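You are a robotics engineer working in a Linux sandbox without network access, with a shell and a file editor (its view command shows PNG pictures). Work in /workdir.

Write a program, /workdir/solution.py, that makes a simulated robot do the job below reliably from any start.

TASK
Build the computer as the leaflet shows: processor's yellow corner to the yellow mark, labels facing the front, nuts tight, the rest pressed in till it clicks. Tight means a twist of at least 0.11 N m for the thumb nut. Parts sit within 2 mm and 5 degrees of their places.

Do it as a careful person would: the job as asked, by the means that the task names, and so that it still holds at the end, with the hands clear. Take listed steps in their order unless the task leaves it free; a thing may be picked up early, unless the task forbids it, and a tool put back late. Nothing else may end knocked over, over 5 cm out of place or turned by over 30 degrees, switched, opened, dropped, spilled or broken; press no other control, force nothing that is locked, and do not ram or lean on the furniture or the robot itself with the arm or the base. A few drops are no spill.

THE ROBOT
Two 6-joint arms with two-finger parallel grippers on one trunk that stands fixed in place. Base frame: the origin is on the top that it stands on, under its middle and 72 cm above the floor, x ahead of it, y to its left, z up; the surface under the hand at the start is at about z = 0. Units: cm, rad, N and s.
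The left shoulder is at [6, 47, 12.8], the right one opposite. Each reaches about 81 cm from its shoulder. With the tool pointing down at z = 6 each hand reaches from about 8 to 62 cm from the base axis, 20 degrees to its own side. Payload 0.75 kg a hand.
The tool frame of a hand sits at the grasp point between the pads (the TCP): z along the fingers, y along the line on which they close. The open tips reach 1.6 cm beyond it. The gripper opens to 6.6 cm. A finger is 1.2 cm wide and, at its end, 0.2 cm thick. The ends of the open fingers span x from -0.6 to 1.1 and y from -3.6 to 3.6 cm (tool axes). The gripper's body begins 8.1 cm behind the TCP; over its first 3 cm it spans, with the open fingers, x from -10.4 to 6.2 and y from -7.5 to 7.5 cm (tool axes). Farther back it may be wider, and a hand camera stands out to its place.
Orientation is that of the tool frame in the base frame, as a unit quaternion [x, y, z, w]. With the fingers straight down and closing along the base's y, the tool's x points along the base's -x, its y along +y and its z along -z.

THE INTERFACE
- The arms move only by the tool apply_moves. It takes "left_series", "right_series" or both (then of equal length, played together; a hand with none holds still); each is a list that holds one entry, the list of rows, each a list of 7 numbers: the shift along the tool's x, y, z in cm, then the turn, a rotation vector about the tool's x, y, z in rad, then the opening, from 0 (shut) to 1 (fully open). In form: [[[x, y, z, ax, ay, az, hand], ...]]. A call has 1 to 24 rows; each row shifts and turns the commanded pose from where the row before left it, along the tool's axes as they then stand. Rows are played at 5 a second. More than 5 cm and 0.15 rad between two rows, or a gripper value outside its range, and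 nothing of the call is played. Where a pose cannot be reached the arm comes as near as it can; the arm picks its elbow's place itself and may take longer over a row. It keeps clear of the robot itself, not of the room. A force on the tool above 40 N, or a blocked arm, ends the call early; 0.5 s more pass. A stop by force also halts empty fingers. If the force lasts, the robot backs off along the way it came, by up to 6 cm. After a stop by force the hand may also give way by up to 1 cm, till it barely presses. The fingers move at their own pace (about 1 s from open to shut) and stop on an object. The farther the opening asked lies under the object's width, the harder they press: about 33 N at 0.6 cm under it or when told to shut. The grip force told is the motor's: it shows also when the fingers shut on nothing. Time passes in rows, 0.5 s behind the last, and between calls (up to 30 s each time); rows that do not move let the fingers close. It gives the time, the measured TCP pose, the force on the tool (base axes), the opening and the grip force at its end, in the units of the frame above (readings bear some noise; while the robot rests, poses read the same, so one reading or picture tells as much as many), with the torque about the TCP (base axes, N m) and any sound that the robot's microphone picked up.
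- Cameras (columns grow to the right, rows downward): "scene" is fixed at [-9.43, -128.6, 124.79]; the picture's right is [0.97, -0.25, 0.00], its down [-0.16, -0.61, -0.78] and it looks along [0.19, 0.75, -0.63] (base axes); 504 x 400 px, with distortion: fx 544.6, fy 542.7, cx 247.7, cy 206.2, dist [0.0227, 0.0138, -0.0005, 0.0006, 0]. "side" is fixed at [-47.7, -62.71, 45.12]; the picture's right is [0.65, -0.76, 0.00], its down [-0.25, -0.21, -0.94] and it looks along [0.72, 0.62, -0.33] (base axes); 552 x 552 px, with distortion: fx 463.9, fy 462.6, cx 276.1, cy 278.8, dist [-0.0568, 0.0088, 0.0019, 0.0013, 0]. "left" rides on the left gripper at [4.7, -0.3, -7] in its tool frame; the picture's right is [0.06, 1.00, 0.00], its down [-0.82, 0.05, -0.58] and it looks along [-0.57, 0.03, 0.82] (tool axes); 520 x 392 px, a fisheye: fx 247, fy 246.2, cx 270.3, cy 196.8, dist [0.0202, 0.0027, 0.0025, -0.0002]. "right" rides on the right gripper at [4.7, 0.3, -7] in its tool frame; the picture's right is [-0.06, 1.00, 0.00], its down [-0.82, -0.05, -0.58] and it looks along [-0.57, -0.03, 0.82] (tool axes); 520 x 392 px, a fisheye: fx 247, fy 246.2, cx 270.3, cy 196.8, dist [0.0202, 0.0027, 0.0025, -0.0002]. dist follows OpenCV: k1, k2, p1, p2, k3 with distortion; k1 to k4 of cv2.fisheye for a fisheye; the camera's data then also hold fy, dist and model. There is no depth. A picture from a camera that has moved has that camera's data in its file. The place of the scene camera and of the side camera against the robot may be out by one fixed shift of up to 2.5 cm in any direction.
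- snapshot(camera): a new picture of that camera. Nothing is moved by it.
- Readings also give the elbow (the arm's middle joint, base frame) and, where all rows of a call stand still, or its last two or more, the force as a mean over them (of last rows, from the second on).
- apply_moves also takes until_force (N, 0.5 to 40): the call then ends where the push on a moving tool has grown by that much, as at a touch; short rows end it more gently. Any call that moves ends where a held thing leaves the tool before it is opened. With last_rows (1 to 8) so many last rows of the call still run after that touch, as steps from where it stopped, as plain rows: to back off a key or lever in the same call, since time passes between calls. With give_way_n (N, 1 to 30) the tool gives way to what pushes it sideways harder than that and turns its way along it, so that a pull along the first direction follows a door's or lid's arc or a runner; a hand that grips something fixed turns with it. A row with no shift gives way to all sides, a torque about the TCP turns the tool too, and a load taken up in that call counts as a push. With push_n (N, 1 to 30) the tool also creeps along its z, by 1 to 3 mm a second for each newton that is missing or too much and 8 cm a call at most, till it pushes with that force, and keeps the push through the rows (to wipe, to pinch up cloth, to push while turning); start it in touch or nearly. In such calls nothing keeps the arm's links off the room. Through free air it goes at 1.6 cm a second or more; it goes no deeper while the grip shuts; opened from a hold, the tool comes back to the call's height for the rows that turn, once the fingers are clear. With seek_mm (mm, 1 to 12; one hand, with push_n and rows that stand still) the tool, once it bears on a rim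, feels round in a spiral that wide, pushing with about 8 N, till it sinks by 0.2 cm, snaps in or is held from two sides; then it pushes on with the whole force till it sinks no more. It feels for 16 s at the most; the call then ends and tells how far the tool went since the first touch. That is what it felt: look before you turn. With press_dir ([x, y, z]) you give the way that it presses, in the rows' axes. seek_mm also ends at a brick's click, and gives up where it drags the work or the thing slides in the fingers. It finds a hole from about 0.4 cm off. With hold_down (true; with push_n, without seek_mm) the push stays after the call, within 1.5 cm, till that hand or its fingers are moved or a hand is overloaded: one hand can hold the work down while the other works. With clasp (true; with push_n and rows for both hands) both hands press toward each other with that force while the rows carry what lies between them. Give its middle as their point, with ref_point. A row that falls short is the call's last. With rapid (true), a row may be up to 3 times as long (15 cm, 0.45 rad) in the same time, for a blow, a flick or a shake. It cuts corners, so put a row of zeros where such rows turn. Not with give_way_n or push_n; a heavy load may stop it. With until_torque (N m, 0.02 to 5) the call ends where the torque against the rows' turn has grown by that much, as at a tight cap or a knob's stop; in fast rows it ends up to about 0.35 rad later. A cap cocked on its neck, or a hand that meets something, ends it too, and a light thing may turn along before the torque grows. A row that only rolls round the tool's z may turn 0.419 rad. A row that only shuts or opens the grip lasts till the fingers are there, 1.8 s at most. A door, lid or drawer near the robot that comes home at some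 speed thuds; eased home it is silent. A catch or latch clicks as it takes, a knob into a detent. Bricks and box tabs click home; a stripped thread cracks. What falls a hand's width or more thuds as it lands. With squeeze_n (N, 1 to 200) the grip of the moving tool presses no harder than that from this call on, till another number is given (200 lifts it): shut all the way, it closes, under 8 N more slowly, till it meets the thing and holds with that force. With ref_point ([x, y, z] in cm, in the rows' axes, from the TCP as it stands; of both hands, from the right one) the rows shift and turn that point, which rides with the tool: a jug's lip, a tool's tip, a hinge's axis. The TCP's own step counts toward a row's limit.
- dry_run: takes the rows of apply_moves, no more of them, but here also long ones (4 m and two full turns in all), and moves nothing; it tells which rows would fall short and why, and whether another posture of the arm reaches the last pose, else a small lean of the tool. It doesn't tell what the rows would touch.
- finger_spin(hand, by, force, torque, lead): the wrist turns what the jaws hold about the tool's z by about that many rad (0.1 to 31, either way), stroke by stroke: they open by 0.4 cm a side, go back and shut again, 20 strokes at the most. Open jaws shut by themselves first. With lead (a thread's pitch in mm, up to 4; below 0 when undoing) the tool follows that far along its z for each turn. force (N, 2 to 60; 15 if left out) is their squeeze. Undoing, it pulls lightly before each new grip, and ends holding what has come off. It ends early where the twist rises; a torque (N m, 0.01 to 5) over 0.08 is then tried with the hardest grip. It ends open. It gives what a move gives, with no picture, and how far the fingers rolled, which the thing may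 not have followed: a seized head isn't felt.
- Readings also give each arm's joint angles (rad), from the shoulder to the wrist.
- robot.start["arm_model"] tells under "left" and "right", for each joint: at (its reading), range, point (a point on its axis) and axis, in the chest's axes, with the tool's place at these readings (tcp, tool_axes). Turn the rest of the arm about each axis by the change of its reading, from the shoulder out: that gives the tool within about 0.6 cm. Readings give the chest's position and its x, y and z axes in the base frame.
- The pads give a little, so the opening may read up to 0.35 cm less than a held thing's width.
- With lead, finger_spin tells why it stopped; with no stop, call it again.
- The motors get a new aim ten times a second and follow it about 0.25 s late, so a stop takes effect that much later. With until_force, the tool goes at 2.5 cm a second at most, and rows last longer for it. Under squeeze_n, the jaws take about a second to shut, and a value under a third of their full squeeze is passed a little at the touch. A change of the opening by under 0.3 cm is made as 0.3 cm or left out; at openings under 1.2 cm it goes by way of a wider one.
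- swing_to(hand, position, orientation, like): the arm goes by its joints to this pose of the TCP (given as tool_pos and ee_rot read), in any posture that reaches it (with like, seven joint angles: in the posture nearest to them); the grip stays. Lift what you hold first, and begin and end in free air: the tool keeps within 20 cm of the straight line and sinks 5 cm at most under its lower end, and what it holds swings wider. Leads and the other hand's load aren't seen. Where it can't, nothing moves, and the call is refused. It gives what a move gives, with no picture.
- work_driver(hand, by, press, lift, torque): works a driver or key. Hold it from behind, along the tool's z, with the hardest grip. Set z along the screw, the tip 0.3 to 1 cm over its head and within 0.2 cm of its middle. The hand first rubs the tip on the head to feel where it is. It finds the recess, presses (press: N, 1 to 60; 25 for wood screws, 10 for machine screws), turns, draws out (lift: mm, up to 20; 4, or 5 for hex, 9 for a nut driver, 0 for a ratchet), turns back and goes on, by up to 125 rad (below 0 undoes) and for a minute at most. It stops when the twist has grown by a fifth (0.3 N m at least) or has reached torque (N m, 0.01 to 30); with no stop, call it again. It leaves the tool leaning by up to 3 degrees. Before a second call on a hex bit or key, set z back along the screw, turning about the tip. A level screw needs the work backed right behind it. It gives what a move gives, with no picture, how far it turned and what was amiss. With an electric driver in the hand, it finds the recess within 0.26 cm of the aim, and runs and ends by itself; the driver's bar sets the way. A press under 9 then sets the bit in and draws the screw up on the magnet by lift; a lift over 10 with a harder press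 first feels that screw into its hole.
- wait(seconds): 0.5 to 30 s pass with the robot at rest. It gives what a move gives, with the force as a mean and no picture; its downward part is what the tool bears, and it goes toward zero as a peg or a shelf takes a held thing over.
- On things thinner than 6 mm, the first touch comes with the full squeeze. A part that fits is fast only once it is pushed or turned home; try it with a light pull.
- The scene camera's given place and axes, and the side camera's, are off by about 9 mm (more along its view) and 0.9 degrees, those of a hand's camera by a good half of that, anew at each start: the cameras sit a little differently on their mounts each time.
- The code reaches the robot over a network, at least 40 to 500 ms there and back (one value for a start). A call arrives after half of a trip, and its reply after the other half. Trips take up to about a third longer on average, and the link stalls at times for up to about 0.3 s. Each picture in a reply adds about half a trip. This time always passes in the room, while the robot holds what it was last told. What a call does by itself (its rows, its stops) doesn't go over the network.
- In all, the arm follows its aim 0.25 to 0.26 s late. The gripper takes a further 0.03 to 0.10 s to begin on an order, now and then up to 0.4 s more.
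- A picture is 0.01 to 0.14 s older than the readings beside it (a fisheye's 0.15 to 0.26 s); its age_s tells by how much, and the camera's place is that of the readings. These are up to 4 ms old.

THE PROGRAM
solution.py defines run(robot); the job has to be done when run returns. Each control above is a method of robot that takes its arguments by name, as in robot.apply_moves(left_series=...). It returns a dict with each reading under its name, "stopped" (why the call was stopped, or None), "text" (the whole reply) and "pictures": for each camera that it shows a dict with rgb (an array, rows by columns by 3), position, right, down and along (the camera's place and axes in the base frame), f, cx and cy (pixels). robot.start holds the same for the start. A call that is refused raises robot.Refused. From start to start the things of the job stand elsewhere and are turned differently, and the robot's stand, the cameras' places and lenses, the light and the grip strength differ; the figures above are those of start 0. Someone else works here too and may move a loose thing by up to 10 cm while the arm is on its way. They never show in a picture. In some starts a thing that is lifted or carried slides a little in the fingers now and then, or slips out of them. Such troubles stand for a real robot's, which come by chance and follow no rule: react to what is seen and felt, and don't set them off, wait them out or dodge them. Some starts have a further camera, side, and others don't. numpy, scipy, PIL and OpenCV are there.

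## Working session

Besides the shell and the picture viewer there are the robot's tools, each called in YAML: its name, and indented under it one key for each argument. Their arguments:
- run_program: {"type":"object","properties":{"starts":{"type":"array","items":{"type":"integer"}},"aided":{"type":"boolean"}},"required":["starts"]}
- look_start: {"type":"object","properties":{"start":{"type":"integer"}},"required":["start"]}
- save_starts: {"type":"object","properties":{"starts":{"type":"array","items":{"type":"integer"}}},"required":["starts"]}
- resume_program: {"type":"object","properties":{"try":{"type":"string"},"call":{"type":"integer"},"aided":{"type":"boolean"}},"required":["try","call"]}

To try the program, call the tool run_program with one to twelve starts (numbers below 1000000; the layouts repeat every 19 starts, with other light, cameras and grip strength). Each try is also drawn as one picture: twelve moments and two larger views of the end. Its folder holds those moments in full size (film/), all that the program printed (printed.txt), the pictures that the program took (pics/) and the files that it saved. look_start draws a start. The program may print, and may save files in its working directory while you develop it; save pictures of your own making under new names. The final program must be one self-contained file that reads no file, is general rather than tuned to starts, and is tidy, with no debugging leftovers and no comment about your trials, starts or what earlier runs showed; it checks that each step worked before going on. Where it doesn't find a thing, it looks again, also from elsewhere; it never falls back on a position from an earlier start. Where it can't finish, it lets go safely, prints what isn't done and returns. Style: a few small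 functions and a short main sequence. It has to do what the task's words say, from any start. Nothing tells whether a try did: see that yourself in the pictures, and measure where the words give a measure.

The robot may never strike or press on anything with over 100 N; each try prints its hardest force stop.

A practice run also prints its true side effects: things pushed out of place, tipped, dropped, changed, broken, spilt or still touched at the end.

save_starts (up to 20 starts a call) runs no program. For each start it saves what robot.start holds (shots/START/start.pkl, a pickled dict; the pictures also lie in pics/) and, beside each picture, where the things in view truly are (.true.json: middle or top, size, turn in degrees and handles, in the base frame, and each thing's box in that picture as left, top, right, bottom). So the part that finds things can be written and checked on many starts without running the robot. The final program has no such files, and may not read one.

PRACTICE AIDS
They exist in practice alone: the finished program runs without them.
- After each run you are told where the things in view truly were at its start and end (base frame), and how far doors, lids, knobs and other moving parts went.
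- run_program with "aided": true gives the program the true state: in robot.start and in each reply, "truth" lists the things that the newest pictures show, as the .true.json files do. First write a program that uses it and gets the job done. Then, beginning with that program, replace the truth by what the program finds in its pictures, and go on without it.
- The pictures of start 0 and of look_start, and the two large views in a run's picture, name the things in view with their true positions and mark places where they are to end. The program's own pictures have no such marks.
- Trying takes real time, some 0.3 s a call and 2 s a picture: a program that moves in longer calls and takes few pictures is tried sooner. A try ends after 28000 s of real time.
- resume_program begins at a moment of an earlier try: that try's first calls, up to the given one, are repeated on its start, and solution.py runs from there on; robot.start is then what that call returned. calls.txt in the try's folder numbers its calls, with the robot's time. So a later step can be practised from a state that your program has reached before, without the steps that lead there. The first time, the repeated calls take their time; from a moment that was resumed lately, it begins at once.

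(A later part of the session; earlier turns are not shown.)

```bash
cd /workdir; cat src/geo.py src/arm.py
```

```text
import functools
import itertools

import cv2
import numpy as np
from scipy.spatial.transform import Rotation

X, Y, Z = np.eye(3)


# ---------------------------------------------------------------- poses (4 x 4 matrices, cm)

def pose(rot=np.eye(3), at=(0, 0, 0)):
    rot, at = np.asarray(rot, float), np.asarray(at, float)
    out = np.zeros(np.broadcast_shapes(rot.shape[:-2], at.shape[:-1]) + (4, 4))
    out[..., :3, :3], out[..., :3, 3], out[..., 3, 3] = rot, at, 1
    return out


def shift(x=0.0, y=0.0, z=0.0):
    return pose(at=(x, y, z))


def rot(axis, angle):
    """Rotation matrices about the coordinate axis 0, 1 or 2."""
    c, s, i, j = np.cos(angle), np.sin(angle), (axis + 1) % 3, (axis + 2) % 3
    out = np.zeros(np.shape(angle) + (3, 3))
    out[..., axis, axis], out[..., i, i], out[..., j, j], out[..., j, i], out[..., i, j] = 1, c, c, s, -s
    return out


def turn(axis, degrees):
    return pose(rot(axis, np.radians(degrees)))


def inv(m):
    back = np.swapaxes(m[..., :3, :3], -1, -2)
    return pose(back, -(back @ m[..., :3, 3:])[..., 0])


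def carry(m, points):
    return np.asarray(points, float) @ np.swapaxes(m[..., :3, :3], -1, -2) + (m[..., None, :3, 3] if m.ndim > 2 else m[:3, 3])


def from_twist(v):
    return pose(cv2.Rodrigues(np.asarray(v[3:6], float))[0], v[:3])


def to_twist(m):
    return np.r_[m[:3, 3], Rotation.from_matrix(m[:3, :3]).as_rotvec()]


def unit(v):
    return v / (np.linalg.norm(v, axis=-1, keepdims=True) + 1e-12)


def wrap(angle):
    return (angle + np.pi) % (2 * np.pi) - np.pi


def apart(a, b):
    """Distance (cm) and angle (degrees) between two poses."""
    v = to_twist(inv(a) @ b)
    return np.linalg.norm(v[:3]), np.degrees(np.linalg.norm(v[3:]))


def heading(m, axis=0):
    return np.degrees(np.arctan2(m[1, axis], m[0, axis]))


class Guess:
    """Six numbers under estimation, with their prior spreads (cm and rad)."""

    def __init__(self, *spread):
        self.value, self.spread = np.zeros(6), np.repeat(spread, 6 // len(spread)).astype(float)


def adjoint(m):
    """Turns a twist in the frame m into one in the base frame."""
    out = np.kron(np.eye(2), m[:3, :3])
    out[:3, 3:] = np.cross(m[:3, 3], m[:3, :3].T).T
    return out


DOWN = turn(1, 180)
from geo import *


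# ---------------------------------------------------------------- the arms

JOINT_LOW = np.array([-3.0, -1.75, 0.45, -2.9, 0.25, -2.95])
JOINT_HIGH = np.array([3.0, 1.18, 2.9, 2.9, 2.12, 2.95])
STIFFNESS = np.array([100.0, 140.0, 160.0, 15.0, 35.0, 10.0])   # N m / rad
FRICTION = np.array([4.0, 14.0, 9.0, 2.0, 3.0, 4.0]) * 1e-3     # rad by which a moving joint trails its aim
ELBOW_KINK, FULL_WIDTH = 0.196, 6.6


class Lens:
    """A hand's fisheye camera."""

    def __init__(self, picture):
        self.focus, self.scale, self.centre = picture["f"], (picture["f"], picture["fy"]), (picture["cx"], picture["cy"])
        self.bend, self.size = [*picture["dist"][::-1], 1], np.array(picture["rgb"].shape[1::-1])

    def project(self, points):
        off = np.hypot(points[..., :1], points[..., 1:2]) + 1e-9
        angle = np.arctan2(off, points[..., 2:])
        return (points[..., :2] * (angle * np.polyval(self.bend, angle ** 2) / off) * self.scale + self.centre).astype(np.float32)

    def rays(self, pixels):
        flat = (pixels - self.centre) / self.scale
        off = angle = np.linalg.norm(flat, axis=-1, keepdims=True) + 1e-9
        for _ in range(5):
            angle = off / np.polyval(self.bend, angle ** 2)
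        return np.concatenate([flat * np.sin(angle) / off, np.cos(angle)], -1)

    def inside(self, pixels, margin=3):
        lit = np.linalg.norm(pixels - self.centre, axis=-1) < 1.06 * self.focus - margin
        return lit & np.all((pixels > margin) & (pixels < self.size - 1 - margin), -1)


class Arm:
    """One arm. Its joints are the readings plus offsets that the hand's camera calibrates."""

    def __init__(self, robot, side):
        self.robot, self.side = robot, side
        model = robot.start["arm_model"][side]
        points = np.array(model["point"] + [model["tcp"]]) + robot.start["chest position"]
        self.root = points[1]
        self.links = [np.linalg.norm(points[a] - points[b]) for a, b in ((1, 3), (3, 5), (5, 7))]
        self.offset, self.footing, self.mount_error = Guess(0.035), Guess(0.5, 0.5, 0.2, 1e-6, 1e-6, 1e-6), Guess(0.3, 0.012)
        self.lean, self.opening, self.gain = np.zeros(6), 1.0, np.ones(3, np.float32)
        self.take(robot.start)
        self.aim, self.bias, self.trim = self.read + self.sag(self.read), np.zeros(6), np.eye(4)
        camera = robot.start["pictures"][side]
        axes = Rotation.from_matrix(np.array([camera[k] for k in ("right", "down", "along")]).T).as_matrix()
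        self.mount, self.lens, self.load = inv(self.tool) @ pose(axes, camera["position"]), Lens(camera), None

    def take(self, reply):
        self.reply = reply
        tool = pose(Rotation.from_quat(reply[self.side + "_ee_rot"]).as_matrix(), reply[self.side + "_tool_pos"])
        self.read = self.ik(shift(*self.footing.value[:3]) @ tool)
        self.width = reply[self.side + "_grip_width"]

    @property
    def shoulder(self):
        return self.root + self.footing.value[:3]

    @property
    def joints(self):
        return self.read + self.offset.value

    @property
    def tool(self):
        return self.fk(self.joints)

    def frames(self, q):
        """Tool pose, a point on each joint's axis, and the axes."""
        base = rot(2, q[..., 0])
        upper = base @ rot(1, q[..., 1] - np.pi / 2 + ELBOW_KINK)
        fore = base @ rot(1, q[..., 1] + q[..., 2] - np.pi / 2)
        rolled = fore @ rot(0, q[..., 3])
        hand = rolled @ rot(1, q[..., 4]) @ rot(0, q[..., 5]) @ rot(1, np.pi / 2)
        elbow = self.shoulder + self.links[0] * upper[..., 0]
        wrist = elbow + self.links[1] * fore[..., 0]
        shoulder = np.broadcast_to(self.shoulder, elbow.shape)
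        return (pose(hand, wrist + self.links[2] * hand[..., 2]),
                np.stack([shoulder, shoulder, elbow, wrist, wrist, wrist], -2),
                np.stack([base[..., 2], base[..., 1], base[..., 1], fore[..., 0], rolled[..., 1], hand[..., 2]], -2))

    def fk(self, q):
        return self.frames(q)[0]

    def jacobian(self, q, point=None):
        tool, points, axes = self.frames(q)
        return np.r_[np.cross(axes, (tool[:3, 3] if point is None else point) - points).T, axes.T]

    def ik(self, tool):
        """Joints for tool poses (nan where out of reach), with the elbow up and the wrist not flipped."""
        upper, fore, hand = self.links
        wrist = tool[..., :3, 3] - hand * tool[..., :3, 2] - self.shoulder
        reach, flat = np.linalg.norm(wrist, axis=-1), np.hypot(wrist[..., 0], wrist[..., 1])
        with np.errstate(invalid="ignore"):
            bend = np.arccos((reach ** 2 - upper ** 2 - fore ** 2) / (2 * upper * fore))
        rise = np.arctan2(wrist[..., 2], flat) + np.arctan2(fore * np.sin(bend), upper + fore * np.cos(bend))
        swing = np.arctan2(wrist[..., 1], wrist[..., 0])
        rest = np.swapaxes(rot(2, swing) @ rot(1, bend - rise), -1, -2) @ tool[..., :3, :3] @ rot(1, -np.pi / 2)
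        return np.stack([swing, np.pi / 2 - ELBOW_KINK - rise, bend + ELBOW_KINK,
                         np.arctan2(rest[..., 1, 0], -rest[..., 2, 0]), np.arccos(np.clip(rest[..., 0, 0], -1, 1)),
                         np.arctan2(rest[..., 0, 1], rest[..., 0, 2])], -1)

    def reaches(self, q):
        read = q - self.offset.value
        return np.all((read > JOINT_LOW) & (read < JOINT_HIGH), -1)

    def sag(self, q):
        points = self.frames(q)[1]
        out = np.linalg.norm((points[3] - points[[0, 2]])[:, :2], axis=1)
        return np.array([0, -4.0e-4 * out[0], -2.0e-4 * out[1], 0, 0, 0])

    def rows(self, aims):
        rows = []
        for a, b in itertools.pairwise(aims):
            for count in itertools.count(1):
                poses = self.fk(np.linspace(a, b, count + 1))
                steps = np.array([to_twist(m) for m in inv(poses[:-1]) @ poses[1:]])
                if np.linalg.norm(steps[:, :3], axis=1).max() < 4.5 and np.linalg.norm(steps[:, 3:], axis=1).max() < 0.145:
                    break
            rows += [[float(v) for v in step] + [float(self.opening)] for step in steps]
        return rows

    def play(self, rows):
        self.heard = ""
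        for i in range(0, len(rows), 24):
            self.take(self.robot.apply_moves(**{self.side + "_series": [rows[i:i + 24]]}))
            self.heard += self.reply["text"]
            if self.reply["stopped"]:
                self.aim = self.read
                return False
        return True

    def follow(self, path, push=None):
        """Takes the joints along path, leading each by what gravity and friction hold back.

        Where the tool may touch something, push is the force (N) that it is to exert.
        """
        q, lean, aims = self.read, self.lean, [self.aim]
        extra = 0 if push is None else self.jacobian(path[-1])[:3].T @ push / 100 / STIFFNESS
        for goal in np.asarray(path) - self.offset.value:
            way = np.sign(goal - q)
            lean = lean + way * np.clip(0.9 - lean * way, 0, None) * np.clip(np.abs(goal - q) / 1.2e-3 - 0.25, 0, 1)
            q = goal
            aims.append(q + self.sag(q) + self.bias + lean * FRICTION + extra)
        self.aim = aims[-1]
        played = self.play(self.rows(aims + aims[-1:]))
        lag = self.aim - self.read - self.sag(self.read) - self.bias - extra
        self.lean = np.clip(lag / FRICTION, -1, 1)
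        if played and push is None:
            self.bias = self.bias + lag - self.lean * FRICTION
        return played

    def grip(self, width):
        self.opening = min(width / FULL_WIDTH, 1.0)
        self.play([[0.0] * 6 + [float(self.opening)]] * 2)

    def straight(self, goal, step=2.5, start=None):
        """Joints along the straight way to a tool pose."""
        start = self.tool if start is None else start
        far, angle = apart(start, goal)
        twist = to_twist(inv(start) @ goal)
        return self.ik(np.array([start @ from_twist(twist * part) for part in np.linspace(0, 1, int(max(far / step, angle / 8)) + 2)[1:]]))

    def line(self, goal, step=2.5, push=None):
        return self.follow(self.straight(goal, step), push)

    def swept(self, a, b, step=3.5):
        """Joints along an even turn of all joints."""
        coarse = self.fk(np.linspace(a, b, 6))[:, :3, 3]
        count = max(5 * np.linalg.norm(np.diff(coarse, axis=0), axis=1).max() / step, np.abs(b - a).max() / 0.12)
        return np.linspace(a, b, int(count) + 2)[1:]
```

```bash
cd /workdir; cat src/solid.py src/vision.py src/model.py
```

```text
from geo import *
from scipy.spatial import ConvexHull


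# ---------------------------------------------------------------- shapes, made of convex solids

# the looks of each material: its colour in the usual light, and the spread of its brightness and of its tint (log units)
MATERIALS = dict(
    unknown=[(110, 105, 100, 0.9, 0.35)], table=[(165, 126, 68, 0.15, 0.035), (115, 86, 46, 0.3, 0.05)],
    pink=[(178, 125, 132, 0.2, 0.035), (105, 71, 74, 0.3, 0.035)], board=[(46, 90, 56, 0.25, 0.09)], green=[(50, 108, 60, 0.3, 0.09)],
    black=[(38, 35, 31, 0.33, 0.05), (49, 35, 36, 0.22, 0.06), (70, 71, 69, 0.33, 0.035)], grey=[(160, 158, 150, 0.33, 0.035)],
    metal=[(97, 95, 90, 0.45, 0.04), (100, 88, 76, 0.55, 0.13)], white=[(226, 220, 203, 0.2, 0.035), (150, 142, 128, 0.4, 0.04)],
    red=[(108, 22, 19, 0.3, 0.14)], blue=[(52, 78, 125, 0.35, 0.15)], orange=[(175, 95, 45, 0.33, 0.1)],
    blades=[(150, 78, 35, 0.4, 0.11), (30, 24, 20, 0.35, 0.09)], gold=[(147, 112, 38, 0.28, 0.08)], yellow=[(225, 185, 43, 0.2, 0.12)])
INDEX = {name: i for i, name in enumerate(MATERIALS)}


class Solid:
    def __init__(self, material, points):
        self.material, self.points = material, np.array(points, float)
        planes = ConvexHull(self.points).equations
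        self.planes = planes[~np.tril(np.abs(planes[:, None] - planes).max(-1) < 1e-6, -1).any(1)]
        on = np.abs(self.points @ self.planes[:, :3].T + self.planes[:, 3]) < 1e-6
        self.edges = [(self.points[[i, j]], self.planes[on[i] & on[j], :3][:2])
                      for i, j in np.argwhere(np.triu(on @ on.T.astype(int) >= 2, 1))]

    def moved(self, m):
        return Solid(self.material, carry(m, self.points))


def box(material, x0, x1, y0, y1, z0, z1):
    return Solid(material, list(itertools.product((x0, x1), (y0, y1), (z0, z1))))


def block(material, x, y, long_x, long_y, z0, z1):
    return box(material, x - long_x / 2, x + long_x / 2, y - long_y / 2, y + long_y / 2, z0, z1)


def prism(material, corners, z0, z1):
    return Solid(material, [(x, y, z) for x, y in corners for z in (z0, z1)])


def disc(material, x, y, diameter, z0, z1):
    angles = np.arange(16) * np.pi / 8
    return prism(material, np.c_[np.cos(angles), np.sin(angles)] * diameter * 0.505 + (x, y), z0, z1)


class Shape:
    """Solids that move as one, with points strewn along their edges."""

    def __init__(self, *solids):
        self.solids = solids
        self.materials = np.array([INDEX[s.material] for s in solids])
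        self.corners = np.concatenate([s.points for s in solids])
        self.centres = np.array([s.points.mean(0) for s in solids])
        self.radii = np.array([np.linalg.norm(s.points - s.points.mean(0), axis=1).max() for s in solids])
        most = max(len(s.planes) for s in solids)
        self.planes = np.array([np.resize(s.planes, (most, 4)) for s in solids])
        self.low, self.high = self.corners.min(0), self.corners.max(0)
        self.middle = (self.low + self.high) / 2

    def depth(self, points):
        """How far the points lie outside each solid (at least); below 0 inside."""
        return (np.tensordot(points, self.planes[..., :3], (-1, -1)) + self.planes[..., 3]).max(-1)

    def cast(self, origin, rays):
        """Distance along unit rays to the first solid, and its number."""
        toward = self.centres - origin
        square = (toward ** 2).sum(1) - self.radii ** 2
        ray, solid = np.nonzero(rays @ toward.T > np.where(square > 0, np.sqrt(np.abs(square)), -np.inf))
        slope = (self.planes[solid, :, :3] @ rays[ray, :, None])[..., 0] + 1e-12
        far = -(self.planes[..., :3] @ origin + self.planes[..., 3])[solid] / slope
        enter, leave = np.where(slope < 0, far, 0).max(1), np.where(slope > 0, far, np.inf).min(1)
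        hit = np.flatnonzero((enter < leave) & (enter > 0))
        hit = hit[np.argsort(-enter[hit])]
        distance, number = np.full(len(rays), np.inf), np.zeros(len(rays), int)
        distance[ray[hit]], number[ray[hit]] = enter[hit], solid[hit]
        return distance, number

    def marks(self):
        """Points along the edges: place, direction, both face normals, solid number and a rank for thinning."""
        rows, random = [np.zeros((0, 14))], np.random.default_rng(0)
        for number, solid in enumerate(self.solids):
            for (a, b), normals in solid.edges if solid.material != "unknown" else ():
                length = np.linalg.norm(b - a)
                count = int(min(length / 0.12 + 1, 150))
                rows.append(np.c_[a + np.outer(np.arange(0.5, count) / count, b - a),
                                  np.tile([*unit(b - a), *normals.ravel(), number], (count, 1)),
                                  (np.arange(count) * 0.618 + random.random()) % 1 * count / length])
        return np.concatenate(rows)

    def skin(self):
        """Points spread evenly over the open surface: places, normals times area, materials."""
        hulls = [ConvexHull(solid.points) for solid in self.solids]
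        corners = np.concatenate([hull.points[hull.simplices] for hull in hulls])
        normals = np.concatenate([hull.equations[:, :3] for hull in hulls])
        materials = np.repeat(self.materials, [len(hull.simplices) for hull in hulls])
        areas = np.linalg.norm(np.cross(corners[:, 1] - corners[:, 0], corners[:, 2] - corners[:, 0]), axis=1) / 2
        weights = areas / np.sqrt(np.bincount(materials, areas)[materials])
        count = 420
        face = np.searchsorted(np.cumsum(weights) / weights.sum(), np.arange(0.5, count) / count)
        mix = np.outer(np.arange(count), (0.7549, 0.5698)) % 1
        mix = np.where(mix.sum(1, keepdims=True) > 1, 1 - mix, mix)
        points = (np.c_[mix, 1 - mix.sum(1)][..., None] * corners[face]).sum(1)
        free = self.depth(points + np.multiply.outer((0.004, 0.3, 0.7, 1.1), normals[face])).min((0, 2)) > 0
        share = areas[face] / weights[face] * weights.sum() / count
        return points[free], (normals[face] * share[:, None])[free], materials[face][free]

    def hull_points(self):
        return self.frame_points(np.clip((self.high - self.low).max() / 8, 0.5, 1.2))

    def frame_points(self, step):
        """Points along all edges, about step apart."""
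        points = np.concatenate([np.linspace(a, b, int(np.linalg.norm(b - a) / step) + 2) for s in self.solids for (a, b), _ in s.edges])
        return points[np.unique(np.round(points / step * 1.6), axis=0, return_index=True)[1]]
from solid import *


# ---------------------------------------------------------------- pictures

def tone(rgb):
    """Log brightness and two tints."""
    return np.log(np.asarray(rgb, np.float32) + 15) @ np.float32([[1 / 3, 1, -0.5], [1 / 3, -1, -0.5], [1 / 3, 0, 1]])


LOOKS = np.float32([np.resize(looks, (3, 5)) for looks in MATERIALS.values()])
TONES, SPREADS = tone(LOOKS[..., :3]), LOOKS[..., [3, 4, 4]]
WIDTHS = np.log(SPREADS / SPREADS[0]).sum(-1) + np.log(np.float32([[len(looks)] for looks in MATERIALS.values()]))
WIDTHS[INDEX["table"], 1] += 2


def misfit(tones, material):
    """How unlikely the tones are for a material (negative log likelihood)."""
    off = (((tones[..., None, :] - TONES[material]) / SPREADS[material]) ** 2).sum(-1)
    return (3 * np.log1p(off / 5) + WIDTHS[material]).min(-1)


CONTRAST = ~np.eye(len(INDEX), dtype=bool) & (np.arange(len(INDEX)) > 0)
for one, two in (("black", "metal"), ("black", "blades"), ("grey", "metal"), ("orange", "blades"), ("board", "green")):
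    CONTRAST[INDEX[one], INDEX[two]] = CONTRAST[INDEX[two], INDEX[one]] = False


class Stance:
    """An arm at the moment of a picture, with the small error that its calibration leaves."""

    def __init__(self, arm):
        self.arm, self.read, self.width, self.error = arm, arm.read, arm.width, Guess(0.06, 0.003)

    def tool(self):
        """The tool's pose, and how each guess moves it."""
        tool, points, axes = self.arm.frames(self.read + self.arm.offset.value)
        links = [(self.arm.offset, np.r_[np.cross(points, axes).T, axes.T]),
                 (self.arm.footing, np.eye(6)), (self.error, adjoint(tool))]
        return tool @ from_twist(self.error.value), links


class Shot:
    def __init__(self, picture, side, stances):
        self.side, self.stances, self.lens = side, stances, stances[side].arm.lens
        arm, sample = stances[side].arm, picture["rgb"][::6, ::6].reshape(-1, 3)
        for tolerance in (0.25, 0.12):
            table = np.linalg.norm((tone(sample * arm.gain) - TONES[INDEX["table"], 0])[:, 1:], axis=1) < tolerance
            if table.mean() > 0.1:
                arm.gain = np.sqrt(arm.gain * LOOKS[INDEX["table"], 0, :3] / np.median(sample[table], 0)).astype(np.float32)
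        self.rgb, self.glare = picture["rgb"] * arm.gain, picture["rgb"].min(-1) > 240

    def camera(self):
        arm = self.stances[self.side].arm
        tool, links = self.stances[self.side].tool()
        camera = tool @ arm.mount @ from_twist(arm.mount_error.value)
        return camera, links + [(arm.mount_error, adjoint(camera))]


def trace(placed, origin, rays):
    """Distance to, and material of, what the rays meet first among (shape, pose) pairs."""
    distance, material = np.full(len(rays), np.inf), np.zeros(len(rays), int)
    for shape, at in placed:
        far, solid = shape.cast((origin - at[:3, 3]) @ at[:3, :3], rays @ at[:3, :3])
        nearer = far < distance
        distance[nearer], material[nearer] = far[nearer], shape.materials[solid[nearer]]
    return distance, material


# ---------------------------------------------------------------- fitting shapes to their outlines in pictures

class Outline:
    """The points of a body's edges that a shot should show as a change of material."""

    def __init__(self, shot, body, placed, spacing):
        self.shot, self.body = shot, body
        shape, camera, at = body.shape, shot.camera()[0], body.place(shot)[0]
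        marks, eye = shape.marks, (camera[:3, 3] - at[:3, 3]) @ at[:3, :3]
        sight = marks[:, :3] - eye
        pixel = np.linalg.norm(sight, axis=1) / shot.lens.focus
        keep = (sight * marks[:, 6:9]).sum(1) * (sight * marks[:, 9:12]).sum(1) < 0
        keep &= marks[:, 13] * spacing * pixel < np.linalg.norm(np.cross(unit(sight), marks[:, 3:6]), axis=1)
        marks = marks[keep]
        self.marks = marks[shot.lens.inside(shot.lens.project(carry(inv(camera) @ at, marks[:, :3])))]
        points, across = self.in_camera()
        far = np.linalg.norm(points, axis=1)
        rays = unit(unit(points) + np.array([-1.6, -0.05, 1.6])[:, None, None] * across / shot.lens.focus)
        distance, material = (a.reshape(3, -1) for a in trace(placed, camera[:3, 3], rays.reshape(-1, 3) @ camera[:3, :3].T))
        own = shape.materials[self.marks[:, 12].astype(int)]
        keep = (distance[1] > far - 0.12) & (distance[2] > far - 0.3) & (material[0] == own) & CONTRAST[own, material[2]]
        self.marks, self.inner, self.outer = self.marks[keep], own[keep], material[2, keep]

    def in_camera(self):
        """The points, and the directions that lead out of the solid across the line of sight."""
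        m = inv(self.shot.camera()[0]) @ self.body.place(self.shot)[0]
        points = carry(m, self.marks[:, :3])
        across = unit(np.cross(points, self.marks[:, 3:6] @ m[:3, :3].T))
        centres = carry(m, self.body.shape.centres[self.marks[:, 12].astype(int)])
        return points, across * -np.sign((across * centres).sum(1, keepdims=True))

    def measure(self, reach):
        """Pixels from each point to its edge in the picture (nan: none), and how a twist changes them."""
        points, across = self.in_camera()
        steps = np.arange(-reach - 2, reach + 3)
        pixels = self.shot.lens.project(unit(points)[:, None] + across[:, None] * steps[:, None] / self.shot.lens.focus)
        rgb = cv2.remap(self.shot.rgb, pixels, None, cv2.INTER_LINEAR, borderMode=cv2.BORDER_REPLICATE)
        slope = np.linalg.norm(rgb[:, 2:] - rgb[:, :-2], axis=-1)
        tones = tone(rgb)
        inner, outer = misfit(tones, self.inner[:, None]), misfit(tones, self.outer[:, None])
        before, here, after = slope[:, :-2], slope[:, 1:-1], slope[:, 2:]
        turn_over = (inner - outer)[:, 4:] - (inner - outer)[:, :-4]
        merit = np.log(here + 1) - 0.35 * (inner[:, :-4] + outer[:, 4:]) - 1.5 * (steps[2:-2] / reach) ** 2
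        merit[(here < before) | (here < after) | (here < 14) | (turn_over < 1.5) | (inner[:, :-4] + outer[:, 4:] > 5)] = -np.inf
        best = np.arange(len(points)), merit.argmax(1)
        found = steps[2:-2][best[1]] + 0.5 * (after - before)[best] / ((2 * here - before - after)[best] + 1e-6)
        camera = self.shot.camera()[0]
        push = across @ camera[:3, :3].T * self.shot.lens.focus / np.linalg.norm(points, axis=1, keepdims=True)
        self.found = np.where(np.isfinite(merit[best]), found, np.nan)
        return self.found, np.c_[push, np.cross(carry(camera, points), push)]


def solve(outlines, guesses, reach):
    """One robust Gauss-Newton step of the guesses."""
    slots = {guess: slice(6 * i, 6 * i + 6) for i, guess in enumerate(guesses)}
    prior = np.concatenate([guess.spread for guess in guesses]) ** -2.0
    values, step, terms = np.concatenate([guess.value for guess in guesses]), np.zeros(len(prior)), []
    for outline in outlines:
        found, slopes = outline.measure(reach)
        chain = np.zeros((6, len(prior)))
        for sign, (_, links) in ((1, outline.body.place(outline.shot)), (-1, outline.shot.camera())):
            for guess, twists in links:
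                if guess in slots:
                    chain[:, slots[guess]] += sign * twists
        terms.append((found[np.isfinite(found)], slopes[np.isfinite(found)], chain))
    for scale in np.array([0.5, 0.35, 0.25, 0.2]) * reach:
        normal, pull = np.diag(prior), -prior * values
        for found, slopes, chain in terms:
            weight = 1 / (1 + ((found - slopes @ (chain @ step)) / scale) ** 2) ** 2 / (1 + scale ** 2)
            normal += chain.T @ (slopes.T * weight @ slopes) @ chain
            pull += chain.T @ (slopes.T @ (weight * found))
        step = np.linalg.solve(normal, pull)
    for guess in guesses:
        guess.value = guess.value + step[slots[guess]]
from vision import *

# The board's frame lies on the table under its middle, x away from the robot. A part's frame lies
# under its foot and is turned as the board's when the part is built in.
PCB = 2.06
STUDS = [(x, y) for y in (-4.0, 5.4) for x in (4.8, -1.2)]
BOARD = Shape(box("black", -10, 10, -15.5, 15.5, 0.4, PCB - 1.2), *[solid.moved(shift(z=PCB)) for solid in (
    box("board", -9.5, 9.5, -6.0, 15.0, -0.16, 0),
    block("black", 1.8, 0.7, 4.48, 4.52, 0, 0.35), block("gold", 1.8, 0.7, 3.35, 3.35, 0.3, 0.36),
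    *[block("black", 1.8, y, 4.48, 0.35, 0.3, 0.5) for y in (-1.385, 2.785)],
    prism("yellow", [(-0.05, 4.04), (-1.52, 4.04), (-1.52, 2.56)], 0, 0.02),
    block("black", -2.88, 7.13, 1.4, 2.0, 0, 0.19), block("white", -2.2, -5.39, 3.6, 1.04, 0, 1.2),
    disc("black", -6.59, 12.74, 2.45, 0, 0.38), disc("white", -8.0, 9.73, 1.72, 0, 0.45), disc("unknown", -8.0, 9.73, 1.25, 0, 0.46),
    block("black", 3.22, 9.84, 9.16, 0.8, 0, 1.06), block("black", 6.42, 13.74, 4.05, 0.8, 0, 1.06),
    *[block("black", x, 1.11, 0.7, 14.0, 0, 0.55) for x in (-5.6, -7.8)],
    *[block("white", x, y, 0.57, 0.33, 0.6, 1.43) for x in (-5.6, -7.8) for y in (-5.82, 8.04)],
    *[block("black", x, -11.0, 1.66, 8.0, -1.2, 1.78) for x in (-4, 4)],
    *[block("black", 5.72, 4.5 - 1.25 * i, 0.6, 0.8, 0, 0.32) for i in range(7)],
    *[disc("metal", 6.62, 4.5 - 1.25 * i, 0.66, 0, 0.8) for i in range(7)],
    *[block("metal", 8.62, y, 2.0, wide, 0, top) for y, wide, top in
      ((6.11, 1.8, 2.82), (3.8, 1.6, 1.62), (1.4, 1.6, 2.62), (-1.8, 3.2, 1.4), (-4.6, 1.6, 3.01))],
    *[disc("metal", x, y, wide, 0, top) for x, y in STUDS for wide, top in ((0.88, 1.13), (0.5, 2.2))])])

PROCESSOR = Shape(block("green", 0, 0, 3.75, 3.75, 0, 0.11), block("grey", 0, 0, 2.92, 2.92, 0.11, 0.41),
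                  prism("yellow", [(-1.44, 1.44), (-0.35, 1.44), (-1.44, 0.35)], 0.4, 0.42))
COIN = Shape(disc("metal", 0, 0, 2.0, 0, 0.3), disc("grey", 0, 0, 2.0, 0.2, 0.31))
BEEPER = Shape(disc("black", 0, 0, 1.2, 0, 1.19), disc("grey", 0, 0, 0.26, 1.1, 1.21))
NUT = Shape(disc("metal", 0, 0, 0.9, 0, 2.6), disc("black", 0, 0, 1.77, 2.61, 3.99))
SINK = Shape(block("metal", 0, 0, 3.0, 3.0, 0, 0.4), block("metal", 0, 0, 5.62, 7.55, 0.4, 3.02),
             *[block("black", 0, y, 7.65, 1.38, 0.44, 0.64) for y in (-4.74, 4.74)],
             *[block("black", x, 0, 0.24, 5.64, 3.02, 3.42) for x in (-2.7, 2.7)],
             *[block("black", 0, y, 5.64, 0.24, 3.02, 3.42) for y in (-2.7, 2.7)])
FAN = Shape(prism("black", [(a * x, b * y) for a, b in ((2.48, 2.25), (2.25, 2.48)) for x in (1, -1) for y in (1, -1)], 0, 1.5),
            disc("blades", 0, 0, 4.6, 1.4, 1.51), disc("orange", 0, 0, 1.7, 1.4, 1.52))
MEMORY = Shape(block("board", 0, 0, 0.13, 13.33, 0, 3.12), block("red", 0, 0, 0.57, 12.65, 0.65, 3.39),
               box("white", -0.3, 0, 0.2, 4.9, 1.3, 2.9))
GRAPHICS = Shape(box("black", -7.3, 7.21, -0.08, 0.08, 0.78, 6.46), box("gold", -3.05, 5.47, -0.08, 0.08, 0, 0.78),
                 box("blue", -6.2, 5.06, 0.08, 1.5, 1.38, 6.18), box("metal", 7.21, 7.3, -0.12, 1.54, 0.93, 7.03))
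NETWORK = Shape(box("green", -3.55, 3.45, -0.08, 0.08, 0.75, 5.61), box("gold", -1.07, 2.36, -0.08, 0.08, 0.03, 0.75),
                box("metal", 3.45, 3.54, -0.12, 1.55, 0.93, 6.2))
DRIVE = Shape(block("black", 0, 0, 0.7, 7, 0, 10), box("white", -0.37, 0, -2.82, 2.82, 3.39, 7.6), box("blue", -0.37, 0, -2.82, 2.82, 7.6, 9.46))
TRAY = Shape(block("pink", 0, 0, 21.5, 21, 0, 0.6), *[block("pink", x, -6, 1.6, 7.9, 0.6, 2.6) for x in (2.5, 7.1)],
             *[disc("metal", -1.5, y, 0.4, 0.6, 1.2) for y in (8.5, 5, 1.5, -2)],
             block("pink", -7.5, 6.5, 2, 2, 0.6, 1.3), block("pink", -7.6, 1.7, 1.2, 1.2, 0.6, 1.3))
RACK = Shape(block("pink", 0, 0, 21.5, 21, 0, 0.6), *[block("pink", 0, y, 2.8, 1.65, 0.6, 2.5) for y in (-7.25, -2.75)],
             *[block("pink", 0, y, 2.8, 1.2, 0.6, 2.5) for y in (1.75, 6.75)])
DESK = Shape(box("table", -38.8, 41.2, -60, 60, -3, 0), box("unknown", -60, 44, 60.5, 75, -3, 90), box("unknown", 42, 55, -90, 75, -3, 90))
LEAFLET = Shape(*[solid.moved(turn(1, 30)) for solid in (box("white", 0, 0.2, -21.1, 21.1, 0, 30), box("unknown", -0.02, 0.1, -20, 20, 1.2, 28.5))],
                prism("unknown", [(1.5, -22), (1.5, 22), (20, -22), (20, 22)], 0, 2))
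STAND = Shape(*[prism("black", [(6 + 11.2 * np.cos(a), y + 11.2 * np.sin(a)) for a in np.radians(np.arange(22.5, 360, 45))], 0, 0.6) for y in (47, -47)],
              *[disc("unknown", 6, y, 16, 0, 17) for y in (47, -47)],
              *[box("unknown", -15, 0, y - 6, y + 6, 0, 9) for y in (47, -47)],
              disc("unknown", 0, 0, 12, 0, 14), box("unknown", -15, 3, -3.5, 3.5, 0, 90))
```

```bash
cd /workdir; cat src/world.py src/space.py src/parts.py src/cell.py
```

```text
from model import *
from arm import *


# ---------------------------------------------------------------- the robot's own shape

def finger(sign):
    def section(z, x0, x1, y0, y1):
        return [(x, sign * y, z) for x in (x0, x1) for y in (y0, y1)]
    middle, knuckle = section(-2.5, -1.665, 1.645, 0.42, 2.01), section(-4.6, -2.9, 3.0, 0.55, 2.85)
    return Shape(Solid("black", section(1.61, -0.155, 0.84, 0, 0.15) + middle), Solid("unknown", middle + knuckle),
                 Solid("unknown", knuckle + section(-7.6, -2.9, 2.9, 0.55, 2.85)))


FINGERS = {sign: finger(sign) for sign in (1, -1)}
HAND = Shape(box("unknown", -2.5, 2.5, -7.5, 7.5, -12.5, -7.6), box("unknown", -10.5, -2.5, -2.4, 2.4, -14, -8.1),
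             box("unknown", 3.5, 6.3, -1.3, 1.3, -10.5, -7.05), box("unknown", -3.5, 3.5, -3.5, 3.5, -23, -13))
LINK = Shape(box("unknown", -3, 33, -3.3, 3.3, -3.3, 3.3))


def hand_shapes(tool, width):
    return [(FINGERS[sign], tool @ shift(y=sign * width / 2)) for sign in (1, -1)] + [(HAND, tool)]


def limbs(arm, q, width, tool):
    """Shapes and poses of an arm's fingers, hand and links."""
    _, points, axes = arm.frames(q)
    out = hand_shapes(tool, width)
    for i in (1, 2):
        along = unit(points[i + 1] - points[i])
        out.append((LINK, pose(np.c_[along, axes[i], np.cross(along, axes[i])], points[i])))
    return out


class Finger:
    def __init__(self, side, sign):
        self.side, self.sign, self.shape = side, sign, FINGERS[sign]

    def place(self, shot):
        stance = shot.stances[self.side]
        tool, links = stance.tool()
        return tool @ shift(y=self.sign * stance.width / 2), links


# ---------------------------------------------------------------- things

class Body:
    """A thing that lies in the base frame, or in the tool frame of the arm that holds it."""

    def __init__(self, name, shape):
        self.name, self.shape, self.base, self.holder = name, shape, None, None

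    def put(self, at, *spread, holder=None, pivot=None):
        self.base, self.holder, self.error = at, holder, Guess(*spread)
        self.pivot = shift(*(at[:3, 3] if pivot is None else pivot))

    @property
    def at(self):
        return self.pivot @ from_twist(self.error.value) @ inv(self.pivot) @ self.base

    def place(self, shot):
        frame, links = shot.stances[self.holder.side].tool() if self.holder else (np.eye(4), [])
        return frame @ self.at, links + [(self.error, adjoint(frame @ self.pivot))]


def staged(shot, bodies):
    """All that is known to be in the room at the time of a shot."""
    placed = [(body.shape, body.place(shot)[0]) for body in bodies if body.base is not None]
    for stance in shot.stances.values():
        placed += limbs(stance.arm, stance.read + stance.arm.offset.value, stance.width, stance.tool()[0])
    return placed


def stance_errors(shots):
    return [stance.error for shot in shots for stance in shot.stances.values()]


def fit(shots, bodies, measured, guesses, reaches=(8, 5, 3, 2), spacing=lambda body: 3):
    """Adjusts the guesses until the outlines of the measured bodies match the shots; gives these outlines."""
    for reach in reaches:
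        outlines = []
        for shot in shots:
            placed = staged(shot, bodies)
            outlines += [Outline(shot, body, placed, spacing(body)) for body in measured]
        outlines = [outline for outline in outlines if len(outline.marks)]
        for _ in range(2):
            solve(outlines, list(dict.fromkeys(guesses)), reach)
    return outlines


def hits(outlines, body=None):
    """For each expected edge point, whether it was found in its place."""
    return np.concatenate([np.abs(outline.found) < 1.2 for outline in outlines if body in (None, outline.body)] + [[False]])
from search import *


# ---------------------------------------------------------------- free space

class Ground:
    """The height of everything in the room, as it is and widened by several radii."""
    CELL, CORNER, SIZE, RADII = 0.15, np.array([-16.0, -76.0]), (660, 1010), (0, 0.15, 0.3, 0.6, 1.05, 1.8, 3.0)

    def __init__(self, placed):
        self.maps = [np.zeros(self.SIZE, np.float32)]
        for shape, at in placed:
            for solid in shape.solids:
                self.paint(carry(at, solid.points), solid.planes @ inv(at))
        for grow in np.round(np.diff(self.RADII) / self.CELL).astype(int):
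            self.maps.append(cv2.dilate(self.maps[-1], cv2.getStructuringElement(cv2.MORPH_ELLIPSE, (2 * grow + 1,) * 2)))
        self.maps = np.stack(self.maps, -1)

    def paint(self, points, planes):
        cells = np.round((points[:, :2] - self.CORNER) / self.CELL).astype(np.int32)
        low, high = cells.min(0).clip(0), np.minimum(cells.max(0) + 1, self.SIZE)
        if np.all(high > low) and points[:, 2].max() > 0:
            mask = cv2.fillConvexPoly(np.zeros(high - low, np.uint8), cv2.convexHull((cells - low)[:, ::-1].astype(np.int32)), 1)
            x, y = np.ogrid[low[0]:high[0], low[1]:high[1]]
            top = np.full(mask.shape, points[:, 2].max())
            for a, b, c, d in planes[planes[:, 2] > 0.4]:
                top = np.minimum(top, -(a * (x * self.CELL + self.CORNER[0]) + b * (y * self.CELL + self.CORNER[1]) + d) / c)
            self.maps[0][x, y] = np.maximum(self.maps[0][x, y], top * mask)

    def heights(self, points):
        cells = np.round((points[..., :2] - self.CORNER) / self.CELL).astype(int).clip(0, np.array(self.SIZE) - 1)
        return self.maps[cells[..., 0], cells[..., 1]]

    def height(self, points):
        return self.heights(points)[..., 0]

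    def room(self, points):
        """About how far points are from things, with height counting threefold; below 0 inside."""
        above = (points[..., 2:].astype(np.float32) - self.heights(points)) * 3
        side = np.hypot(np.float32((0,) + self.RADII[:-1]), above.clip(0)).min(-1).clip(None, self.RADII[-1])
        return np.where(above[..., 0] < 0, above[..., 0] / 3, side)


FINGER_POINTS = np.r_[Shape(FINGERS[1].solids[0]).frame_points(0.6), Shape(*FINGERS[1].solids[1:]).frame_points(2.4)]
HAND_POINTS = np.r_[FINGER_POINTS, FINGER_POINTS * (1, -1, 1), HAND.frame_points(3.2)]
HAND_SIDES = np.outer(np.r_[np.repeat((0.5, -0.5), len(FINGER_POINTS)), np.zeros(len(HAND_POINTS) - 2 * len(FINGER_POINTS))], Y)
HAND_PADS = np.clip(0.13 * (0.6 - HAND_POINTS[:, 2]), 0, 1.3)
TIP = np.array([0.34, 0, 1.6])


def hand_points(tools, width):
    return (HAND_POINTS + np.multiply.outer(width, HAND_SIDES)) @ np.swapaxes(tools[..., :3, :3], -1, -2) + tools[..., None, :3, 3]


def outside(placed, points):
    """How far points are outside all of some (shape, pose) pairs, at least."""
    return np.min([shape.depth(carry(inv(at), points).astype(np.float32)).min(-1) for shape, at in placed], 0)
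from space import *


# ---------------------------------------------------------------- the parts and the ways to hold them

ROUND = pose(rot(2, np.radians(np.arange(0, 360, 15))))
SQUARE, TWOFOLD, KEYED = ROUND[::6], ROUND[::12], ROUND[:1]
SWIVELS = np.concatenate([pose(rot(1, np.radians(np.arange(0, 360, 10)))) @ flip for flip in TWOFOLD])


class Kind:
    """A sort of part.

    alike: the turns under which it is the same. entry: how far above its seat it meets its socket.
    presser: the point and the spread (along x or y) of two fingertips that press it home.
    grips: the point between the pads, the closing axis, the width, how far the tips pass that point, and a cost.
    """

    def __init__(self, name, shape, alike, entry, presser, *grips):
        self.name, self.shape, self.alike, self.entry, self.presser, self.grips = name, shape, alike, entry, presser, grips

    def grasps(self):
        """Tool poses in the part's frame, with their widths and costs."""
        out, points = [], self.shape.frame_points(0.5)
        for spot, axis, width, depth, cost in self.grips:
            tools = pose(np.roll(np.eye(3), axis - 1, 0), spot) @ SWIVELS @ shift(*(depth * Z - TIP))
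            free = outside(hand_shapes(np.eye(4), width + 0.2), carry(inv(tools), points)).min(1) > 0
            out += [(tool, width, cost) for tool in tools[free]]
        return [np.array(column) for column in zip(*out)]


KINDS = {kind.name: kind for kind in (
    Kind("beeper", BEEPER, ROUND, 0.45, ((0, 0, 1.2), 0, 0), ((0, 0, 0.85), 0, 1.2, 0.3, 0)),
    Kind("coin cell", COIN, ROUND, 0.3, ((0, 0, 0.31), 0, 0.8), ((0, 0, 0.15), 0, 2.0, 0.15, 0)),
    Kind("processor", PROCESSOR, KEYED, 0.2, ((0, 0, 0.41), 0, 1.5), ((0, 0, 0.06), 0, 3.75, 0.15, 0), ((0, 0, 0.06), 1, 3.75, 0.15, 2)),
    Kind("heat sink", SINK, TWOFOLD, 1.1, None, ((0, 0, 2.2), 0, 5.62, 0.8, 0)),
    Kind("thumb nut", NUT, ROUND, 0.85, None, ((0, 0, 3.3), 0, 1.77, 0.5, 0)),
    Kind("fan", FAN, SQUARE, 0.4, ((0, 0, 1.5), 0, 0.6), ((0, 0, 0.95), 0, 4.96, 0.4, 0)),
    Kind("memory stick", MEMORY, KEYED, 1.4, ((0, 0, 3.39), 1, 5),
         *[((0, y, 2.6), 0, 0.57, 0.9, abs(y)) for y in (0, -4, 4)], *[((0, y, 1.7), 2, 3.39, 0.2, 3) for y in (-2, 2)]),
    Kind("network card", NETWORK, KEYED, 0.8, ((0.65, 0, 5.61), 0, 2.5),
         *[((x, 0, z), 1, 0.16, 0.8, cost) for x, z, cost in ((0.65, 4.7, 0), (-1, 4.7, 1.5), (-2.6, 4.7, 3), (-2.6, 3.2, 3), (-2.6, 1.7, 3))],
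         *[((x, 0, 2.82), 2, 5.58, 0.4, 2) for x in (1.5, -0.2)], ((-2.3, 0, 3.18), 2, 4.86, 0.3, 3),
         *[((3.5, 0.95, z), 0, 0.09, 0.5, 2) for z in (3.5, 5.4)]),
    Kind("graphics card", GRAPHICS, KEYED, 0.8, ((1.2, 0, 6.46), 0, 5),
         *[((x, 0.71, 5.2), 1, 1.58, 1.0, abs(x - 0.6)) for x in (0.6, -4.5)], ((-0.5, 0.8, 3.78), 2, 4.8, 0.3, 3)),
    Kind("drive", DRIVE, KEYED, 2.8, ((0, 0, 10), 1, 4), *[((0, y, z), 0, 0.7, 1.1, abs(y)) for y, z in ((0, 8.7), (-2.3, 5), (2.3, 5))]))}


class Part(Body):
    """A part, its seat on the board, and where a holder offers it."""

    def __init__(self, name, seat, mat=None, home=None):
        super().__init__(name, KINDS[name].shape)
        self.kind, self.seat, self.mat, self.home, self.done = KINDS[name], shift(*seat), mat, home, False


def kit(tray, rack):
    """All parts in the leaflet's order."""
    return [Part("beeper", (-8.0, 9.73, PCB)),
            Part("coin cell", (-6.59, 12.74, PCB + 0.1), tray, shift(-7.6, 1.7, 1.3)),
            Part("processor", (1.8, 0.7, PCB + 0.35), tray, shift(-7.5, 6.5, 1.3) @ turn(2, 80)),
            Part("heat sink", (1.8, 0.7, PCB + 0.72)),
            *[Part("thumb nut", (*STUDS[i], PCB + 1.36), tray, shift(-1.5, y, 0.6)) for i, y in ((0, -2), (3, 1.5), (1, 5), (2, 8.5))],
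            Part("fan", (1.8, 0.7, PCB + 3.74)),
            *[Part("memory stick", (x, 1.11, PCB + 0.1), rack, shift(0, y, 0.6) @ turn(2, 90)) for x, y in ((-5.6, -7.25), (-7.8, -2.75))],
            Part("network card", (5.78, 13.74, PCB + 0.3), rack, shift(0, 1.75, 0.6)),
            Part("graphics card", (2.0, 9.84, PCB + 0.3), rack, shift(0, 6.7, 0.6)),
            *[Part("drive", (x, -11.0, PCB - 1.0), tray, shift(home, -6, 0.6)) for x, home in ((4, 7.1), (-4, 2.5))]]
from parts import *


# ---------------------------------------------------------------- the work cell: what is known, and moving and looking in it

class Trouble(Exception):
    """A step did not work out."""


class Cell:
    def __init__(self, robot):
        self.robot, self.arms = robot, [Arm(robot, side) for side in ("left", "right")]
        self.fingers = {arm: [Finger(arm.side, sign) for sign in (1, -1)] for arm in self.arms}
        self.stand, self.desk, self.leaflet, self.board, self.tray, self.rack, self.haze = self.bodies = [
            Body(name, shape) for name, shape in dict(stand=STAND, desk=DESK, leaflet=LEAFLET, board=BOARD, tray=TRAY, rack=RACK, haze=HAZE).items()]
        self.stand.put(np.eye(4), 1)
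        self.mapped, self.parts = (None, None), kit(self.tray, self.rack)
        self.bodies += self.parts

    def other(self, arm):
        return self.arms[arm is self.arms[0]]

    def lying(self, but=()):
        return [(body.shape, body.at) for body in self.bodies if body.base is not None and not body.holder and body not in but]

    def ground(self, but=()):
        placed = self.lying(but)
        key = np.round([at for _, at in placed], 2).tobytes()
        if key != self.mapped[0]:
            self.mapped = key, Ground(placed)
        return self.mapped[1]

    def figure(self, arm, q=None):
        """An arm and its load as (shape, pose) pairs."""
        q = arm.joints if q is None else q
        tool = arm.fk(q)
        return limbs(arm, q, arm.width, tool) + ([(arm.load.shape, tool @ arm.load.at)] if arm.load else [])

    def room(self, arm, q, ground, width=None, others=None, drop=0.0, loaded=True):
        """For each row of joints, how far the arm and its load stay from the room and from the other arm."""
        tools, joints, _ = arm.frames(q)
        forearm = joints[:, 2:3] + np.linspace(0, 1, 9)[:, None] * (joints[:, 3:4] - joints[:, 2:3])
        points, pads = [hand_points(tools, arm.width if width is None else width), forearm], [HAND_PADS, np.full(9, 1.5)]
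        if arm.load and loaded:
            points.append(carry(tools @ arm.load.at, arm.load.shape.hull_points))
            pads.append(np.zeros(points[-1].shape[1]))
        points, pads = np.concatenate(points, 1), np.concatenate(pads)
        out = (ground.room(points - np.reshape(drop, (-1, 1, 1)) * Z) - pads).min(1)
        around = forearm[:, None] + 2.5 * np.r_[np.eye(3), -Z[None]][:, None]
        out = np.minimum(out, ground.room(around).min((1, 2)) - 1.3)
        others = self.figure(self.other(arm)) if others is None else others
        if others:
            out = np.minimum(out, np.minimum((outside(others, points) - pads).min(1), outside(others, forearm).min(1) - 5))
        return out

    def route(self, arm, goal, but=()):
        """A free way of the joints to the goal, by way of raised poses where needed; None if there is none."""
        ground, ends = self.ground(but), np.array([arm.joints, goal])
        tools, tight = arm.fk(ends), self.room(arm, ends, ground)
        stops = [[q] for q in ends]
        for tool, vias in zip(tools, stops):
            back = unit((arm.shoulder - tool[:3, 3]) * (1, 1, 0))
            tries = arm.ik(np.array([shift(*(up * Z + inward * back - out * tool[:3, 2])) @ tool for up, inward, out in (
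                (5, 0, 0), (0, 0, 5), (10, 0, 0), (8, 4, 0), (16, 0, 0), (14, 8, 0), (5, 0, 10), (22, 10, 0), (10, 18, 0))]))
            vias += list(tries[arm.reaches(tries)])

        @functools.cache
        def free(a, b):
            path = arm.swept(np.array(a), np.array(b), 1.5)
            spots = arm.fk(path)[:, :3, 3]
            gone = np.linalg.norm(spots[:, None] - tools[:, :3, 3], axis=-1) + 6 * np.abs(path[:, None] - ends).max(-1)
            return np.all(self.room(arm, path, ground, drop=np.minimum(0.25 * gone.min(1), 2.5)) > np.minimum((tight + 0.05 * gone).min(1) - 0.2, 1.0))

        ways = [[ends[0], a, b, goal] for a in stops[0] for b in stops[1]] + [[ends[0], a, arm.ik(park(arm)), b, goal] for a in stops[0] for b in stops[1]]
        for way in sorted(ways, key=lambda way: np.abs(np.diff(way, axis=0) * (3, 3, 3, 1, 1, 1)).max(1).sum()):
            legs = [(a, b) for a, b in itertools.pairwise(way) if np.any(a != b)]
            if all(free(tuple(a), tuple(b)) for a, b in legs):
                return np.concatenate([part for a, b in legs for part in (arm.swept(a, b), [b])] or [[goal]])
        return None

    def go(self, arm, goal, but=()):
        path = self.route(arm, goal, but)
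        if path is None:
            self.clear_away(self.other(arm))
            path = self.route(arm, goal, but)
        if path is None:
            raise Trouble(f"no free way for the {arm.side} arm")
        if not arm.follow(path):
            raise Trouble(f"the {arm.side} arm was stopped: {arm.reply['stopped']}")

    def clear_away(self, arm):
        path = self.route(arm, arm.ik(park(arm)))
        if path is not None and apart(arm.tool, park(arm))[0] > 2:
            arm.follow(path)

    def widen(self, arm):
        """Opens the fingers as far as there is room."""
        widths = np.linspace(FULL_WIDTH, arm.width, 5)
        rooms = self.room(arm, np.tile(arm.joints, (5, 1)), self.ground(), widths)
        width = widths[np.argmax(rooms > min(rooms[-1] - 0.01, 0.3))]
        if width > arm.width + 0.4:
            arm.grip(width)

    def free_hand(self, arm):
        """Readies a hand for looking: open, and with the other arm out of the way."""
        self.clear_away(self.other(arm))
        self.widen(arm)

    def shoot(self, *arms):
        reply = self.robot.wait(seconds=0.5)
        for arm in self.arms:
            arm.take(reply)
        stances = {arm.side: Stance(arm) for arm in self.arms}
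        return [Shot(self.robot.snapshot(camera=arm.side)["pictures"][arm.side], arm.side, stances) for arm in arms]

    def viewpoints(self, arm, targets, near, far, others, count=70, lowest=22):
        """Joints of random free poses whose camera looks at one of the targets."""
        n = 2500
        look = np.einsum("nij,njk->nik", rot(1, RANDOM.uniform(-0.75, -0.1, n)), rot(0, RANDOM.uniform(-0.2, 0.2, n)))[..., 2]
        turned = rot(2, RANDOM.uniform(-np.pi, np.pi, n)) @ rot(1, RANDOM.uniform(-1.1, 0.9, n)) @ rot(0, RANDOM.normal(0, 0.3, n)) @ DOWN[:3, :3]
        reach = (turned @ (arm.mount[:3, 3] + look * RANDOM.uniform(near, far, (n, 1)))[..., None])[..., 0]
        q = arm.ik(pose(turned, targets[RANDOM.integers(len(targets), size=n)] - reach))
        q = q[arm.reaches(q) & (np.abs(q[:, 3]) < 1.9) & ((turned @ look[..., None])[:, 2, 0] < -np.sin(np.radians(lowest)))][:4 * count]
        return q[self.room(arm, q, self.ground(), FULL_WIDTH, others, 1.5) > 1.0][:count] if len(q) else q

    def in_sight(self, arm, q, points, placed):
        """Which of the points the camera would see with the arm at q."""
        camera = arm.fk(q) @ arm.mount
        sight = points - camera[:3, 3]
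        far = np.linalg.norm(sight, axis=1)
        free = trace(placed + hand_shapes(arm.fk(q), FULL_WIDTH), camera[:3, 3], sight / far[:, None])[0] > far - 0.3
        return free & arm.lens.inside(arm.lens.project(sight @ camera[:3, :3]), 15), sight

    def visit(self, arm, choices, merits):
        """Goes to the best of the poses that has a free way, and takes a picture there."""
        for q in choices[np.argsort(merits)[::-1][:6]]:
            if self.route(arm, q) is not None:
                self.go(arm, q)
                self.widen(arm)
                return self.shoot(arm)[0]
        raise Trouble(f"no place for the {arm.side} camera to look from")


def park(arm):
    side = np.sign(arm.root[1])
    return shift(27, 40 * side, 24) @ turn(2, -50 * side) @ DOWN


HAZE = Shape(box("unknown", -5, 75, -60, 60, 0, 13), Solid("unknown", [(x, y, z) for x, z in ((42, 0), (58, 28), (75, 28), (75, 0)) for y in (-32, 42)]))
```

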